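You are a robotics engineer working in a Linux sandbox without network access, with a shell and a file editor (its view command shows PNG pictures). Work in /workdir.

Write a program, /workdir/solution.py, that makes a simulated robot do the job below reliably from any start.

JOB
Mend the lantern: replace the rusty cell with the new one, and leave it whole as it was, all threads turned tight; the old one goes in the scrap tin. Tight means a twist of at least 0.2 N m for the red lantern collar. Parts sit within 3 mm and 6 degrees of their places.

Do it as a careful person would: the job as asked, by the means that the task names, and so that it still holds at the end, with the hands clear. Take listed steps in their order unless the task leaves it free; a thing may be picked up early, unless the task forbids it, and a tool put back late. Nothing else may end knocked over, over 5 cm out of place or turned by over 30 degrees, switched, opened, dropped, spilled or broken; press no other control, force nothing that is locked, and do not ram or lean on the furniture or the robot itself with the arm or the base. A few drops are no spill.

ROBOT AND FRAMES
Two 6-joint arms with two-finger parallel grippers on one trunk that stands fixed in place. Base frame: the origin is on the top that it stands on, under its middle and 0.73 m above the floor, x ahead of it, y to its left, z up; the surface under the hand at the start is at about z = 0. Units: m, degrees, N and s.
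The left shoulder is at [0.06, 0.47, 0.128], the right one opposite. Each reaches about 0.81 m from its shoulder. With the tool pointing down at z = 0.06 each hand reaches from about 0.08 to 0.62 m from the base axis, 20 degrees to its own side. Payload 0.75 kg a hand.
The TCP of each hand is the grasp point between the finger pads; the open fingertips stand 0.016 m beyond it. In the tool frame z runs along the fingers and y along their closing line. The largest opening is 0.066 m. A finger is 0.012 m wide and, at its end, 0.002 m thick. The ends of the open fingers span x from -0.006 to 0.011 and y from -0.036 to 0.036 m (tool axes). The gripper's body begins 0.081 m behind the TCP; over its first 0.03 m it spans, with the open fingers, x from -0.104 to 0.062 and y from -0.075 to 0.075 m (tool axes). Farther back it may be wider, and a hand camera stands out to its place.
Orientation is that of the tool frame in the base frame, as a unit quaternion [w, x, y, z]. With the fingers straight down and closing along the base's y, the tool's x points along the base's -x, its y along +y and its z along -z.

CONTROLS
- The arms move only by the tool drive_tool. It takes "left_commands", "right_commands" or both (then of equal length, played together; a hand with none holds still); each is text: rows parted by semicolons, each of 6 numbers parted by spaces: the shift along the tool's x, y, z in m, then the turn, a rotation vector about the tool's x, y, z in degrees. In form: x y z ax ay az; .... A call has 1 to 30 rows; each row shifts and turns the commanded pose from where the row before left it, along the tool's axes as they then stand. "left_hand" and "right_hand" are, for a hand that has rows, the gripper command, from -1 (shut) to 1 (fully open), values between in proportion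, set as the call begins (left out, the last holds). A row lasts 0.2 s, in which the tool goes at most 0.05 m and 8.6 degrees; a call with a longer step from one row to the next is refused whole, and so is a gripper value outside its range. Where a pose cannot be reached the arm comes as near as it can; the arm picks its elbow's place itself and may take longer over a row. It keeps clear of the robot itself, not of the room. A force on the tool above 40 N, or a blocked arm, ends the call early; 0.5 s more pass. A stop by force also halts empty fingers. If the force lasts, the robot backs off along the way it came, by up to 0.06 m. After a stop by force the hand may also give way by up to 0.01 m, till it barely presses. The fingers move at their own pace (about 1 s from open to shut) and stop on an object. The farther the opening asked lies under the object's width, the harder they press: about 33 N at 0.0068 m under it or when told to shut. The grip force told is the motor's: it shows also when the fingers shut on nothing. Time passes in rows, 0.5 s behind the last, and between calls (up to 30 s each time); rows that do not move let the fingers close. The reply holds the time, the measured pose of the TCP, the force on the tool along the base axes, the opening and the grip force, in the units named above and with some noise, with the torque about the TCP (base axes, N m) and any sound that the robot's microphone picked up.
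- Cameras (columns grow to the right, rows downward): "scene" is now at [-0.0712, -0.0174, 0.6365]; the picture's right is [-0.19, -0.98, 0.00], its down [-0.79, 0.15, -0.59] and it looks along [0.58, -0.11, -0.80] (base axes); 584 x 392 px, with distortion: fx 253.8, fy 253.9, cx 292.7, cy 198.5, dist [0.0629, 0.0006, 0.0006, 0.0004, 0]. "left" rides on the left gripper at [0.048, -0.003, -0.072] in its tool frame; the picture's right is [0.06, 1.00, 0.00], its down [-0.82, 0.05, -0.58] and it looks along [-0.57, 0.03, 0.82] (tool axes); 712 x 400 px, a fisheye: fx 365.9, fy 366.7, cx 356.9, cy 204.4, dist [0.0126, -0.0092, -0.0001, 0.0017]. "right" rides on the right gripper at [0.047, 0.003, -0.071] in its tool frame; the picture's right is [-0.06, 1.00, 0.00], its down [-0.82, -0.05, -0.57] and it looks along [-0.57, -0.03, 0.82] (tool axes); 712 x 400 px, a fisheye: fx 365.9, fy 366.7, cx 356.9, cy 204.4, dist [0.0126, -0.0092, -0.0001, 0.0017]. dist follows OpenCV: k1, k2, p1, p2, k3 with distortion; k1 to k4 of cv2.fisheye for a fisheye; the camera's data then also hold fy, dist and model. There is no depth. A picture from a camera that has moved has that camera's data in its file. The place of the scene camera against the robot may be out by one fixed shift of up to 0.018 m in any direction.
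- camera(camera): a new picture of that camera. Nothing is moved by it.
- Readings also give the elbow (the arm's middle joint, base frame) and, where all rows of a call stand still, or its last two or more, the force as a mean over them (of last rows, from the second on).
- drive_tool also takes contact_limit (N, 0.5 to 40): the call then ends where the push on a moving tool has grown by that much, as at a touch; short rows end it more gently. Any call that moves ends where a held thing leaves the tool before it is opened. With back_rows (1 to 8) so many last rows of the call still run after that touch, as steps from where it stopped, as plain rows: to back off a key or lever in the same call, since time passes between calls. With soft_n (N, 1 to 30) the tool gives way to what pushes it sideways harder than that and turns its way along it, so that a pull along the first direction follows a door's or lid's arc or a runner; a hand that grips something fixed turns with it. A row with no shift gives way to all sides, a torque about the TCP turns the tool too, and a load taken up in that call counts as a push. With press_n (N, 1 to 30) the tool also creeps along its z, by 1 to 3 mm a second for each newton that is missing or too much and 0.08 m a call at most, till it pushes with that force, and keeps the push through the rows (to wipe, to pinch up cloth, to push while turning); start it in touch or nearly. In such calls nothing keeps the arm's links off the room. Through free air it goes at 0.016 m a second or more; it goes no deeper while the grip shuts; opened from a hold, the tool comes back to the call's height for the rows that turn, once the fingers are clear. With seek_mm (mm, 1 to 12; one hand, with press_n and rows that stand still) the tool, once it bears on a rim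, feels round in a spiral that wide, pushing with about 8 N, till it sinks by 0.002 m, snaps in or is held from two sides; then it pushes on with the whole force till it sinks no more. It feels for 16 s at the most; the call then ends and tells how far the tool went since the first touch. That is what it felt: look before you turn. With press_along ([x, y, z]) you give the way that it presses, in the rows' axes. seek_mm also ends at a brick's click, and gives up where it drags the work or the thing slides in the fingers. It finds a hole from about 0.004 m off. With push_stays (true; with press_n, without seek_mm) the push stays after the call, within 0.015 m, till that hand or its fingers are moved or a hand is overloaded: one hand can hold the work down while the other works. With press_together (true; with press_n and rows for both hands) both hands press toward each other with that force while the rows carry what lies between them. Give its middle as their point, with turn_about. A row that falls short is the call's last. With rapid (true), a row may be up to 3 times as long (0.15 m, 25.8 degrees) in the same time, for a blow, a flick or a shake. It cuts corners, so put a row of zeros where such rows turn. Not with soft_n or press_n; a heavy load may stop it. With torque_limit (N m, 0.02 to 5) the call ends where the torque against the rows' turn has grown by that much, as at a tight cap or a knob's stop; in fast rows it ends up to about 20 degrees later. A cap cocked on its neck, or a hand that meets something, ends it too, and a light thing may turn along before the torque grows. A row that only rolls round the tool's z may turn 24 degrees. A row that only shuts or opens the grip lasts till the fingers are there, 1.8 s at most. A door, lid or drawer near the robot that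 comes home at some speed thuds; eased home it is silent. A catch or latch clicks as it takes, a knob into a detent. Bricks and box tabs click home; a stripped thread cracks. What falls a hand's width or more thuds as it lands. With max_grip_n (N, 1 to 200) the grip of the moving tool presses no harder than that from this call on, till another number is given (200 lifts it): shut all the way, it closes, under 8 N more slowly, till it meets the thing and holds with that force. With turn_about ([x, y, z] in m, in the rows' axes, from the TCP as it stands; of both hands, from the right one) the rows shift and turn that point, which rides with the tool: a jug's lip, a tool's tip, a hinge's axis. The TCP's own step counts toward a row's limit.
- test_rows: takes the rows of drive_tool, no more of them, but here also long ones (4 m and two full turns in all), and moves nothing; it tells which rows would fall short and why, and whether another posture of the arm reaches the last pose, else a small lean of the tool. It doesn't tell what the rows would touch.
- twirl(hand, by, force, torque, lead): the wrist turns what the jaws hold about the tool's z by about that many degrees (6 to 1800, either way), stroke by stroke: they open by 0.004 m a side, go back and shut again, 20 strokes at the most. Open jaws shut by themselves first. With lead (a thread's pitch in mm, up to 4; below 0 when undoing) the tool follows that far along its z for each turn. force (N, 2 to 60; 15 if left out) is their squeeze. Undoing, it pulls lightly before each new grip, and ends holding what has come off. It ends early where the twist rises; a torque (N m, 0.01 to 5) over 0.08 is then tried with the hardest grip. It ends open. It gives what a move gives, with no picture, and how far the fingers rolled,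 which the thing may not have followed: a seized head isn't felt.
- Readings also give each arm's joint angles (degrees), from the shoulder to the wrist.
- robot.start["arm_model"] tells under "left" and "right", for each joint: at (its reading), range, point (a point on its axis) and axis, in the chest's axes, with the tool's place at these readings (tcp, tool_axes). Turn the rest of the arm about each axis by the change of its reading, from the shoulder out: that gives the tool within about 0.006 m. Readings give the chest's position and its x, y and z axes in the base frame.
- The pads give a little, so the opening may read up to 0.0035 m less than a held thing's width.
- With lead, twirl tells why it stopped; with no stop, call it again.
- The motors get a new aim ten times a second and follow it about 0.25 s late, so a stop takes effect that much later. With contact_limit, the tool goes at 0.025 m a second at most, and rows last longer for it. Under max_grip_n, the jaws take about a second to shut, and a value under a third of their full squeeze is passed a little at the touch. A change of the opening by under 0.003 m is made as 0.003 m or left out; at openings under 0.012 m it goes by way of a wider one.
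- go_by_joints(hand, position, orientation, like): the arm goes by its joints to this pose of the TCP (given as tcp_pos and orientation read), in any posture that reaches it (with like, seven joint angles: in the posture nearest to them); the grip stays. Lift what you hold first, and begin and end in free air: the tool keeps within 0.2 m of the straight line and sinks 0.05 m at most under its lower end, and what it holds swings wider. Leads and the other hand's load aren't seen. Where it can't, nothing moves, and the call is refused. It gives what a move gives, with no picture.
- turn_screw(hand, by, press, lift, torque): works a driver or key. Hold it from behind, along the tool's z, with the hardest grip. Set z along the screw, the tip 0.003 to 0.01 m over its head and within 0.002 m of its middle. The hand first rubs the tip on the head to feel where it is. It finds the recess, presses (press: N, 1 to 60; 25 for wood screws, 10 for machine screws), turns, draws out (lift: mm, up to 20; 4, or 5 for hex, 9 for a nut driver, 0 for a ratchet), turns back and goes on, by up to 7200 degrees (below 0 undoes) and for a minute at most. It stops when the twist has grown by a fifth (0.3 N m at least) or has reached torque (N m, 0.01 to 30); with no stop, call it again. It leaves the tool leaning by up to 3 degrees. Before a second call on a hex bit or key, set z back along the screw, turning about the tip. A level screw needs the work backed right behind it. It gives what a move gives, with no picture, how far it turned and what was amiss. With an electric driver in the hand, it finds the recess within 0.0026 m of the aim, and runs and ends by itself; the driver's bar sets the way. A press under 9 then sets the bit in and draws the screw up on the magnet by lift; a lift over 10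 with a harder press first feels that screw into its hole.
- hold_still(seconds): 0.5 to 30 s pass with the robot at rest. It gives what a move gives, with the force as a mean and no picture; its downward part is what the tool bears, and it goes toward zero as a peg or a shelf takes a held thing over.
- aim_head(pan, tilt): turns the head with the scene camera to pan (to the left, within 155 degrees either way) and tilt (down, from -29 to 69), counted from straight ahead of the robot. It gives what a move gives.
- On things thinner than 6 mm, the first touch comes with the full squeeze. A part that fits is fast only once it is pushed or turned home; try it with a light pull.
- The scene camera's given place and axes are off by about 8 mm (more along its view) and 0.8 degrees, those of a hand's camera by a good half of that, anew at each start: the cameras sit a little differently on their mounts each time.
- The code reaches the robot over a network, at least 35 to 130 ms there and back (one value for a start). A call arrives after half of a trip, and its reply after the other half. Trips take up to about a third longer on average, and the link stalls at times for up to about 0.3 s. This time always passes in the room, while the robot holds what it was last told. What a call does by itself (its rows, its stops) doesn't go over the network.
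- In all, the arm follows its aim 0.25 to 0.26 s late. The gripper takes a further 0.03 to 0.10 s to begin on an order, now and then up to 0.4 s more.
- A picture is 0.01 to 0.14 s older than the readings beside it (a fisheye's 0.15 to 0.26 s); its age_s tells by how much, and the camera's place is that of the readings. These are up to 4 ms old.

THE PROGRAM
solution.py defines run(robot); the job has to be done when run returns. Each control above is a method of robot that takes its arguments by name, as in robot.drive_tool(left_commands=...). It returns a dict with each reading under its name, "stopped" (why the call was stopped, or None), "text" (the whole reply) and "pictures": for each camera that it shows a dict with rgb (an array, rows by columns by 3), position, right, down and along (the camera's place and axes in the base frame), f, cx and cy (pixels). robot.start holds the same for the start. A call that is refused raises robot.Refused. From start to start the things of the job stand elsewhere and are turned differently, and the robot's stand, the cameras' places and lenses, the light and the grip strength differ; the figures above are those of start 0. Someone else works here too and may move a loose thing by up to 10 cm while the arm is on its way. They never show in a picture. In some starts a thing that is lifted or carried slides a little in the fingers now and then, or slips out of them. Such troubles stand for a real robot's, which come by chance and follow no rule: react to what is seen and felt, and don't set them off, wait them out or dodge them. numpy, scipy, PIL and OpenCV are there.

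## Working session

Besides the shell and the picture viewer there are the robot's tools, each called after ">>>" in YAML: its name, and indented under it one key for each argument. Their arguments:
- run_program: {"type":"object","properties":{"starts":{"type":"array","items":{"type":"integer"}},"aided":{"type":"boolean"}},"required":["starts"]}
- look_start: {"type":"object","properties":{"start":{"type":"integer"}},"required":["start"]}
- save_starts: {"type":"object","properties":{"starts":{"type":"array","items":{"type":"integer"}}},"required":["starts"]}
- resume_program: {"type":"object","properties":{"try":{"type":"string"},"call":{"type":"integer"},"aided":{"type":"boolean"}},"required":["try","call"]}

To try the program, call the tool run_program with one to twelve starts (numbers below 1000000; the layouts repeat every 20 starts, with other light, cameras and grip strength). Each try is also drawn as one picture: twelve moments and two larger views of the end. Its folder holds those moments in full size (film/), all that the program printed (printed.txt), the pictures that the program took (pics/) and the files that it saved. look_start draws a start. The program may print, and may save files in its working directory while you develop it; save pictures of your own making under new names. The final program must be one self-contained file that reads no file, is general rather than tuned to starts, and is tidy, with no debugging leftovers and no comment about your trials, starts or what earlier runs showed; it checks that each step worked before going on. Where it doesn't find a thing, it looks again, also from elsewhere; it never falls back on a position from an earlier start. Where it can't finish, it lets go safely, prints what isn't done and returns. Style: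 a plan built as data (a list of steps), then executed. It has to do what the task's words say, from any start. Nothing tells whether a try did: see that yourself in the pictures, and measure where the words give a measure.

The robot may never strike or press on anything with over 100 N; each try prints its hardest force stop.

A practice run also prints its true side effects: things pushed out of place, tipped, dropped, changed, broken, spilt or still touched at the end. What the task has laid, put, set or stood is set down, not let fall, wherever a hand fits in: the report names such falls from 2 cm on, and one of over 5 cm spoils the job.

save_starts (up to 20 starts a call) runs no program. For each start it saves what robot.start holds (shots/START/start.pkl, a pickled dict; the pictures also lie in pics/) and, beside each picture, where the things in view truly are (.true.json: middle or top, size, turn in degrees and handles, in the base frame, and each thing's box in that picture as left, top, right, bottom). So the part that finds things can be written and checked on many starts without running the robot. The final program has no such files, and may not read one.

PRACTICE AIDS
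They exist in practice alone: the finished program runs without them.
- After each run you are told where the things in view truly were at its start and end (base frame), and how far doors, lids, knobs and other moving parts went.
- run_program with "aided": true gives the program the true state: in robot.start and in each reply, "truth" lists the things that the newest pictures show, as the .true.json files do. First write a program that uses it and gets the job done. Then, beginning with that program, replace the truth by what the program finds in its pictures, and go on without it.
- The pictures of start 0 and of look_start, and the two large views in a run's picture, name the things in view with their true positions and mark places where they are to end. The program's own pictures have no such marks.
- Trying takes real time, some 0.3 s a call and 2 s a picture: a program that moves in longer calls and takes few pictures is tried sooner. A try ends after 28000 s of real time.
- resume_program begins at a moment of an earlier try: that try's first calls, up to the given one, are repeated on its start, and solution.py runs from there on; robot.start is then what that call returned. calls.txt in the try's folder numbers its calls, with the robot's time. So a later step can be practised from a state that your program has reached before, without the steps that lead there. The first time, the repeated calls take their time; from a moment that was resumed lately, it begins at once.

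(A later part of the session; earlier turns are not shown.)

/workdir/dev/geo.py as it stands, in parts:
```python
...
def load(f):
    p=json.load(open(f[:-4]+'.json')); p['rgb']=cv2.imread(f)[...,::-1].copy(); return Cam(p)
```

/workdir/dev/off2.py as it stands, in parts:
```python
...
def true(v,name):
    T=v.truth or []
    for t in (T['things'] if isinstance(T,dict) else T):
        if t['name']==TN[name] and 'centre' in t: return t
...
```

```bash
cd /workdir; cat src/30_calib.py; cat dev/mc.py dev/mcplan.py dev/mcup.py
```

```text
# ---------------------------------------------------------------- calibration

# Outer, end and inner edge of the +y finger (tool frame, y counted from its pad).
FINGER_EDGES = 1e-3 * np.array([[[8.4, 2.0, 16.0], [13.9, 14.3, -12.0]],
                                [[5.9, -0.4, 16.3], [-5.9, 0.5, 15.5]],
                                [[-1.7, 0.0, 16.0], [-23.9, 6.2, -45.0]]])
FOOT_HALF, FOOT_TOP, FRAME_HALF, FRAME_TOP = 0.046, 0.036, 0.062, 0.012
SCREW_HALF, SCREW_RADIUS = 0.056, 0.0035
CORNERS = np.array([[1, 1], [-1, 1], [-1, -1], [1, -1]], float)
SCREWS = np.c_[CORNERS * SCREW_HALF, np.full(4, FRAME_TOP + 0.001)]
LANTERN_TOP = 0.124


def finger_contour(opening):
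    """Points and tangents of both fingers' outlines; the normals will point off the fingers."""
    points, tangents = [], []
    for (a, b), count, way in zip(FINGER_EDGES, (12, 4, 14), (1, -1, -1)):
        ends = (0.2, 0.8) if count == 4 else (0.1, 1.0)
        points.append(a + np.linspace(*ends, count)[:, None] * (b - a) + [0, opening / 2, 0])
        tangents.append(np.tile(way * (b - a), (count, 1)))
    points, tangents = np.vstack(points), np.vstack(tangents)
    return np.vstack([points, points * [1, -1, 1]]), np.vstack([tangents, tangents * [-1, 1, -1]])


def finger_step(inner, outer):
    return ramp(inner.max(-1), 95, 70) * ramp(outer.max(-1) - inner.max(-1), 20, 50)


def see_fingers(view, mount, reach):
    """A function that tells how far a camera mount misses the fingers in this picture."""
    points, tangents = finger_contour(view.opening)
    pixels, normals = image_normals(view, mount, points, tangents)
    found, good = find_edges(view, pixels, normals, reach, finger_step)
    return lambda pose: ((view.pixels(points[good], pose) - found[good]) * normals[good]).sum(1)


def mount_prior(given, mount):
    error = given.error_to(mount)
    return np.r_[error[:3] @ given.R / [0.004, 0.004, 0.008], error[3:] / 0.005]


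def fit_mount(view, given):
    """Where the camera sits on the gripper, from the fingers' outlines."""
    points, tangents = finger_contour(view.opening)
    normals = image_normals(view, given, points, tangents)[1]
    bright = cv2.GaussianBlur(ramp(view.rgb.max(2), 55, 95), (0, 0), 3)
    side = np.arange(-0.015, 0.0151, 0.0015)
    shifts = np.stack(np.meshgrid(side, side, np.arange(-0.026, 0.027, 0.002)), -1).reshape(-1, 3) @ given.R.T
    pixels = view.pixels(points - shifts[:, None], given)
    contrast = (sample(bright, pixels + 5 * normals) - sample(bright, pixels - 5 * normals)).sum(1)
    mount = given.shifted(shifts[contrast.argmax()])
    for reach in (10, 5, 3):
        misses = see_fingers(view, mount, reach)
        mount = mount.nudged(solve(lambda x: np.r_[misses(mount.nudged(x)) / 0.5,
                                                   mount_prior(given, mount.nudged(x))], np.zeros(6), 1e-3))
    return mount if (np.abs(misses(mount)) < 1.5).sum() > 36 else None


def behind_cylinder(eye, points, radius, bottom, top):
    """Which points an upright cylinder round the origin hides from the eye."""
    line = points[:, None] + (eye - points)[:, None] * np.linspace(0.01, 0.9, 50)[:, None]
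    return ((np.hypot(line[..., 0], line[..., 1]) < radius) & (line[..., 2] > bottom) & (line[..., 2] < top)).any(1)


def red_step(inner, outer):
    return ramp(redness(inner), 0.2, 0.3) * ramp(redness(inner) - redness(outer), 0.05, 0.2) \
        * ramp(outer.sum(-1) - inner.sum(-1), -30, 10)


def see_foot(view, camera, reach):
    """Misses of the red foot's outline, as a function of the camera's pose in the lantern's frame."""
    points, tangents = [], []
    for a, b in zip(CORNERS * FOOT_HALF, np.roll(CORNERS, -1, 0) * FOOT_HALF):
        facing = camera.p[:2] @ unit(a + b) > FOOT_HALF + 0.03 * camera.p[2]
        line = a + np.linspace(0.08, 0.92, 14)[:, None] * (b - a)
        points.append(np.c_[line * 1.025, np.full(14, FRAME_TOP - 0.001)] if facing
                      else np.c_[line, np.full(14, FOOT_TOP - 0.002)])
        tangents.append(np.tile(np.r_[a - b, 0], (14, 1)))
    points, tangents = np.vstack(points), np.vstack(tangents)
    pixels, normals = image_normals(view, camera, points, tangents)
    found, good = find_edges(view, pixels, normals, reach, red_step)
    good &= ~behind_cylinder(camera.p, points, 0.031, FOOT_TOP, LANTERN_TOP)
    return lambda pose: ((view.pixels(points[good], pose) - found[good]) * normals[good]).sum(1)


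def find_screw(view, camera, screw):
    """The pixel of a screw head's middle: a colourless disc in the wooden frame."""
    side = np.linspace(-3.6, 3.6, 49) * SCREW_RADIUS
    grid = np.stack([*np.meshgrid(side, side), np.zeros((49, 49))], -1)
    radius = np.linalg.norm(grid, axis=-1) / SCREW_RADIUS
    middle = screw.copy()
    for attempt in range(4):
        pixels = view.pixels(middle + grid, camera)
        rgb = sample(view.rgb, pixels)
        tint = rgb[..., 0] - rgb[..., 2]
        wood = np.median(tint[(radius > 1.4) & (radius < 1.9)])
        if attempt == 0:
            discs = cv2.GaussianBlur(tint, (0, 0), 4) - cv2.GaussianBlur(tint, (0, 0), 8)
            middle += grid.reshape(-1, 3)[np.where(radius < 1.5, discs, np.inf).argmin()]
            continue
        depth = wood - np.percentile(tint[radius < 1.5], 15)
        if depth < 18 or not view.inside(pixels[radius < 1.6], 0).all():
            return None
        loss = (wood - tint) / depth
        weight = ramp(loss, 0.3, 0.7) * (radius < 1.6)
        middle += (weight[..., None] * grid).sum((0, 1)) / weight.sum()
    if (loss[(radius > 1.35) & (radius < 1.75)] > 0.6).mean() > 0.08 or (loss[radius < 0.7] > 0.5).mean() < 0.8:
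        return None
    return view.pixels(middle, camera)


def see_screws(view, camera):
    """Misses of the frame's screws, as a function of the camera's pose in the lantern's frame."""
    hidden = behind_cylinder(camera.p, SCREWS, 0.032, FOOT_TOP, LANTERN_TOP)
    seen = [(screw, find_screw(view, camera, screw)) for screw in SCREWS[~hidden]]
    points = np.array([screw for screw, pixel in seen if pixel is not None]).reshape(-1, 3)
    found = np.array([pixel for _, pixel in seen if pixel is not None]).reshape(-1, 2)
    return lambda pose: (view.pixels(points, pose) - found).ravel()


def match_foot(view, near):
    """The foot's rough pose: the red square that best fits the picture near this point."""
    side = np.arange(-0.14, 0.1401, 0.002)
    grid = np.stack([*np.meshgrid(near[0] + side, near[1] + side), np.full((len(side),) * 2, 0.03)], -1)
    pixels = view.pixels(grid)
    rgb = sample(view.rgb, pixels)
    red = (ramp(redness(rgb), 0.2, 0.3) * view.inside(pixels)).astype(np.float32)
    best, patch = (0.0, None), np.stack(np.meshgrid(*[np.arange(-35, 36) * 0.002] * 2), -1)
    for yaw in np.radians(np.arange(-45, 45, 5)):
        size = np.abs(patch @ about_z(yaw)[:2, :2]).max(-1)
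        square = (size < FOOT_HALF) * 1.0 - (size > FOOT_HALF + 0.004) * (size < FOOT_HALF + 0.016)
        fit = cv2.matchTemplate(red, square.astype(np.float32), cv2.TM_CCORR) / (square > 0).sum()
        row, column = np.unravel_index(fit.argmax(), fit.shape)
        if fit.max() > best[0]:
            best = (fit.max(), Pose(about_z(yaw), at_height(grid[row + 35, column + 35], 0.0)))
    return best[1] if best[0] > 0.45 else None


def fit_camera(view, lantern):
    """The camera's pose in the lantern's frame from this picture alone, or None."""
    rough = match_foot(view, lantern.p)
    if rough is None:
        return None
    start = camera = Pose(lantern.R, rough.p).inverse() @ view.pose
    for reach in (14, 9, 5, 3):
        foot, screws = see_foot(view, camera, reach), see_screws(view, camera)

        def misses(x):
            pose = camera.nudged(x)
            return np.r_[foot(pose) / 3, screws(pose) / (0.5 if reach < 9 else 3),
                         start.error_to(pose) / np.repeat([0.015, 0.04], 3)]
        camera = camera.nudged(solve(misses, np.zeros(6), 1e-3))
    return camera if (np.abs(foot(camera)) < 2.5).sum() > 10 else None


def calibrate(arm, views, cameras, lantern, lantern_known):
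    """Fits joint offsets, camera mount and lantern pose to the screws, foot and fingers in the views.

    Returns the lantern's pose, the number of screws that agree, and their mean miss in pixels."""
    for _ in range(2):
        screws = [see_screws(view, camera) for view, camera in zip(views, cameras)]
        feet = [see_foot(view, camera, 3) for view, camera in zip(views, cameras)]
        fingers = [see_fingers(view, arm.mount, 3) for view in views]

        def unpack(x):
            offsets, mount = arm.offsets + x[:6], arm.mount.nudged(x[6:12])
            frame = lantern.nudged([x[12], x[13], 0, 0, 0, x[14]])
            return offsets, mount, frame, [frame.inverse() @ arm.forward(v.joints + offsets) @ mount for v in views]

        def misses(x):
            offsets, mount, frame, poses = unpack(x)
            return np.concatenate([offsets / OFFSET_SPREAD, mount_prior(arm.given_mount, mount),
                                   x[12:] / (0.003 if lantern_known else 0.1)]
                                  + [m(pose) / 0.3 for m, pose in zip(screws, poses)]
                                  + [m(pose) / 3.0 for m, pose in zip(feet, poses)]
                                  + [m(mount) / len(views) ** 0.5 for m in fingers])
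        arm.offsets, arm.mount, lantern, cameras = unpack(solve(misses, np.zeros(15), 1e-3))
    for view, camera in zip(views, cameras):
        view.pose = lantern @ camera
    miss = np.linalg.norm(np.concatenate([m(c) for m, c in zip(screws, cameras)]).reshape(-1, 2), axis=1)
    return lantern, int((miss < 1.5).sum()), float(np.minimum(miss, 3).sum() / max(len(miss), 1))

"""Monte Carlo: dropped parts in the scenes of earlier runs; does the planner find a grip and a landing?"""
import sys,pickle,glob,collections,time,os
import numpy as np
SRC=os.environ.get('SRC','src')
exec(''.join(open(f).read() for f in sorted(glob.glob(SRC+'/*.py'))))
exec(open('dev/dbg.py').read().split('_run=run')[0])
def log(*a): pass
class Rb:
    class Refused(Exception): pass
def scene(st):
    global RESUME
    RESUME=st;r=Rb();r.start=st['start'];job=Job(r);restore(job)
    if job.bench.clutter.shape[1]!=Bench().clutter.shape[1]: job.bench.clutter=np.zeros((0,4));job.bench.map_clutter()
    for a in job.arms: a.calibrated=True
    return job
STEP={3:('collar',0),4:('globe',0),5:('head',0),6:('rusty cell',0),7:('new cell',1),8:('head',1),10:('globe',1),11:('collar',1)}
def tdist(B,part,pts):
    """true horizontal distance of points from solid things, at their heights"""
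    out=[]
    def box(pose,a,b,r,top):
        l=np.abs(pose.local(pts)[:,:2])-[a,b];d=np.linalg.norm(np.maximum(l,0),axis=1)+np.minimum(l.max(1),0)-r
        out.append(np.maximum(d,pts[:,2]-top))
    box(B.lantern,.062,.062,0,.012);box(B.lantern,.046,.046,0,.036)
    for o in B.at(ON_BENCH):
        if o is part: continue
        if o is B.tin: box(o.pose,.0425,.03,.012,.04)
        else: box(o.pose,0,0,o.shape.radius,o.shape.top)
    return np.min(out)
def drop(job,part,back,rng):
    B=job.bench;m=FALLEN[part.shape]
    src=part.pose.p;dst=B.lantern.p if back else B.tin.pose.p if part.name=='rusty cell' else next(B.free_spots(part,[job.worker]))
    c=src+(dst-src)*(0 if rng.random()<.5 else rng.random())
    for _ in range(300):
        a=rng.uniform(-np.pi,np.pi);d=rng.uniform(.03,.08)+(rng.uniform(0,.09) if gap(c,B.lantern.p)<.07 else 0)
        tilt=m.lie if 'cell' in part.name or part.name=='head' or rng.random()<.7 else np.pi
        h=a+rng.normal()*.6+np.pi*(rng.random()<.3);p=at_height(c,0)+about_z(a)@[d,0,0]
        pose=m.resting(p,h,tilt)
        if tdist(B,part,pose.apply(m.circles))<0: continue
        s=about_z(h)@[0,rng.choice([-1,1])*.002,0]
        for k in range(int(rng.exponential(10)) if tilt<3 else 0):
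            if tdist(B,part,pose.shifted(s).apply(m.circles))<0: break
            pose=pose.shifted(s)
        return pose
def plan_old(job,part):
    B=job.bench
    try: arm,pose=job.fallen_grip(part)
    except Trouble: return 'no grip'
    q='turn' if abs(part.tilt-attitude(part.pose)[1])>.5 else 'relay'
    arm.held,arm.grip,part.place=part,pose.inverse()@part.pose,IN_HAND
    try: B.landing(arm,[arm])
    except Trouble: return 'no landing after '+q
    return q
if __name__=='__main__':
    if os.path.exists('dev/mcplan.py') and SRC=='src': exec(open('dev/mcplan.py').read())
    else: plan=plan_old
    rng=np.random.default_rng(1);res=collections.defaultdict(collections.Counter);N=int(sys.argv[1]);steps=[int(a) for a in sys.argv[2:]] or list(STEP);bad=[];worst=0
    for f in sorted(glob.glob('runs/027*/checkpoints.pkl')+glob.glob('runs/034*/checkpoints.pkl')):
        for st in pickle.load(open(f,'rb')).values():
            if st['index'] not in steps: continue
            name,back=STEP[st['index']]
            for n in range(N):
                job=scene(st);part=job.bench.parts[name]
                if part.pose is None: continue
                rng=np.random.default_rng([n,st['index'],int(f.split('start')[1].split('/')[0])])
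                pose=drop(job,part,back,rng)
                if pose is None: continue
                part.pose,part.place,part.fallen=pose,ON_BENCH,True
                t=time.time();r=plan(job,part);worst=max(worst,time.time()-t);res[st['index']][r]+=1
                if r.startswith('no'): bad.append((f,st['index'],(pose.R,pose.p),r))
    for k in sorted(res): print(k,STEP[k][0],dict(res[k]))
    print('worst %.1fs'%worst)
    pickle.dump(bad,open('dev/mcbad.pkl','wb'))
def plan(job,part,depth=0):
    B=job.bench;arms=[job.worker,job.helper];nb=B.neighbour(part)
    for q,turning,least in (('turn',True,.002),('relay',False,0),('wedge',False,0 if nb else -.015)):
        for arm,pose,part.tilt in B.grips(part,part.pose,arms,turning,least):
            arm.held,arm.grip,part.place=part,pose.inverse()@part.pose,IN_HAND
            try: hand=B.landing(arm,[arm])
            except Trouble: return 'no landing after '+q
            if part.tilt>SLANT:
                part.pose,part.place=hand@arm.grip,ON_BENCH;arm.held=None
                if depth>3: return 'no end'
                r=plan(job,part,depth+1)
                return r if r.startswith('no') else q
            return q
    if nb is None: return 'no grip'
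    for arm in arms:
        lean=least_lean(arm,nb.pose.p)
        if lean is not None: break
    else: return 'no reach nb'
    if next(B.ways(arm,lambda yaw:grasp_pose(nb.pose.p+nb.hold*UP,yaw,lean),nb.pose.p,[nb]),None) is None: return 'no room nb'
    nb.pose=upright(next(B.free_spots(nb,[job.worker])))
    r=plan(job,part,depth+1)
    return r if r.startswith('no') else 'neighbour'
exec(open('dev/mc.py').read().split("if __name__")[0])
res=collections.defaultdict(collections.Counter)
for f in sorted(glob.glob('runs/027*/checkpoints.pkl')+glob.glob('runs/034*/checkpoints.pkl')):
    for st in pickle.load(open(f,'rb')).values():
        if st['index'] not in (6,7,8,10,11): continue
        name,back=STEP[st['index']]
        for n in range(6):
            job=scene(st);B=job.bench;part=B.parts[name];m=FALLEN[part.shape]
            rng=np.random.default_rng([n,st['index'],int(f.split('start')[1].split('/')[0])])
            pose=drop(job,part,back,rng)
            pose=upright(at_height(m.middle(pose),0))
            if tdist(B,part,pose.apply(m.circles))<0: continue
            part.pose,part.place=pose,ON_BENCH
            ends=[pose.p,B.lantern.p if back else B.tin.pose.p]
            arm=next((a for a in (job.worker,job.helper) if least_lean(a,*ends) is not None),None);r='direct'
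            if arm is None: arm=job.arm_for(pose.p);ends=[pose.p,next(B.free_spots(part,job.arms),pose.p)];r='handover'
            lean=least_lean(arm,*ends)
            if lean is None: r='no reach'
            elif next(B.ways(arm,lambda yaw:grasp_pose(pose.p+part.hold*UP,yaw,lean),pose.p,[part]),None) is None: r='no room'
            if r.startswith('no'): print(f[5:17],name,r,mm(pose.p),arm.side,lean,mm(B.lantern.p),mm(B.room(pose.p[None],[part])))
            res[name][r]+=1
for k in res: print(k,dict(res[k]))
```

```bash
cd /workdir; python - <<'E'
import json,glob,numpy as np
for s in range(20):
    T=json.load(open(f'shots/{s}/pics/000_scene.true.json'));T=T['things'] if isinstance(T,dict) else T
    P={t['name']:np.array(t.get('centre',t.get('top',[9,9,9]))) for t in T}
    L=P['red lantern foot']
    print(s,L[:2].round(2),' '.join('%s:%.2f'%(n[:12].replace(' ','_'),np.hypot(*(p-L)[:2])) for n,p in P.items() if np.hypot(*(p-L)[:2])>.02 and p[0]<5))
E
```

```text
0 [0.33 0.16] cell:0.11 scrap_tin:0.24 leaflet:0.23 porcelain_fu:0.52 red_cartridg:0.53
1 [0.33 0.11] cell:0.15 scrap_tin:0.30 leaflet:0.27 porcelain_fu:0.59 red_cartridg:0.53 brown_switch:0.52 blue_cartrid:0.60
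2 [0.28 0.16] cell:0.09 scrap_tin:0.29 leaflet:0.30 porcelain_fu:0.52 brown_switch:0.52 red_cartridg:0.53
3 [0.33 0.16] cell:0.21 scrap_tin:0.17 leaflet:0.25 porcelain_fu:0.52 red_cartridg:0.53 brown_switch:0.52
4 [0.33 0.11] cell:0.16 scrap_tin:0.20 leaflet:0.30 porcelain_fu:0.52 brown_switch:0.52 red_cartridg:0.53
5 [0.33 0.16] cell:0.15 scrap_tin:0.29 porcelain_fu:0.52 porcelain_tu:0.60 yellow_cartr:0.66 blue_cartrid:0.60 red_cartridg:0.53 brown_switch:0.52
6 [0.28 0.11] cell:0.22 scrap_tin:0.21 leaflet:0.28 brown_switch:0.52 porcelain_fu:0.52 red_cartridg:0.53
7 [0.28 0.06] cell:0.12 scrap_tin:0.26 leaflet:0.31
8 [0.33 0.01] cell:0.10 scrap_tin:0.24 leaflet:0.26
9 [0.33 0.16] cell:0.15 scrap_tin:0.30 leaflet:0.24 porcelain_fu:0.52 red_cartridg:0.53 brown_switch:0.52
10 [0.28 0.16] cell:0.15 scrap_tin:0.21 porcelain_fu:0.52 porcelain_tu:0.60 brown_switch:0.52 yellow_cartr:0.66 blue_cartrid:0.60 red_cartridg:0.53
11 [0.33 0.06] cell:0.20 scrap_tin:0.22 leaflet:0.25 porcelain_fu:0.52 red_cartridg:0.53 brown_switch:0.52
12 [0.33 0.06] cell:0.16 scrap_tin:0.18 leaflet:0.23 porcelain_fu:0.59 red_cartridg:0.53 brown_switch:0.52
13 [0.33 0.11] cell:0.16 scrap_tin:0.29 leaflet:0.28 porcelain_fu:0.59 brown_switch:0.52 red_cartridg:0.53 blue_cartrid:0.60
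14 [0.33 0.11] cell:0.08 scrap_tin:0.19 leaflet:0.34 porcelain_fu:0.52 brown_switch:0.52 red_cartridg:0.53
15 [0.33 0.16] cell:0.23 scrap_tin:0.22 leaflet:0.32 porcelain_fu:0.52 red_cartridg:0.53
16 [0.33 0.01] cell:0.16 scrap_tin:0.24 leaflet:0.28 porcelain_fu:0.52 red_cartridg:0.53 brown_switch:0.52
17 [0.28 0.11] cell:0.23 scrap_tin:0.27 leaflet:0.28 brown_switch:0.52 porcelain_fu:0.52 red_cartridg:0.53
18 [0.33 0.06] cell:0.18 scrap_tin:0.22 leaflet:0.32 porcelain_fu:0.52 brown_switch:0.52 red_cartridg:0.53Traceback (most recent call last):
  File "<stdin>", line 5, in <module>
KeyError: 'red lantern foot'
```

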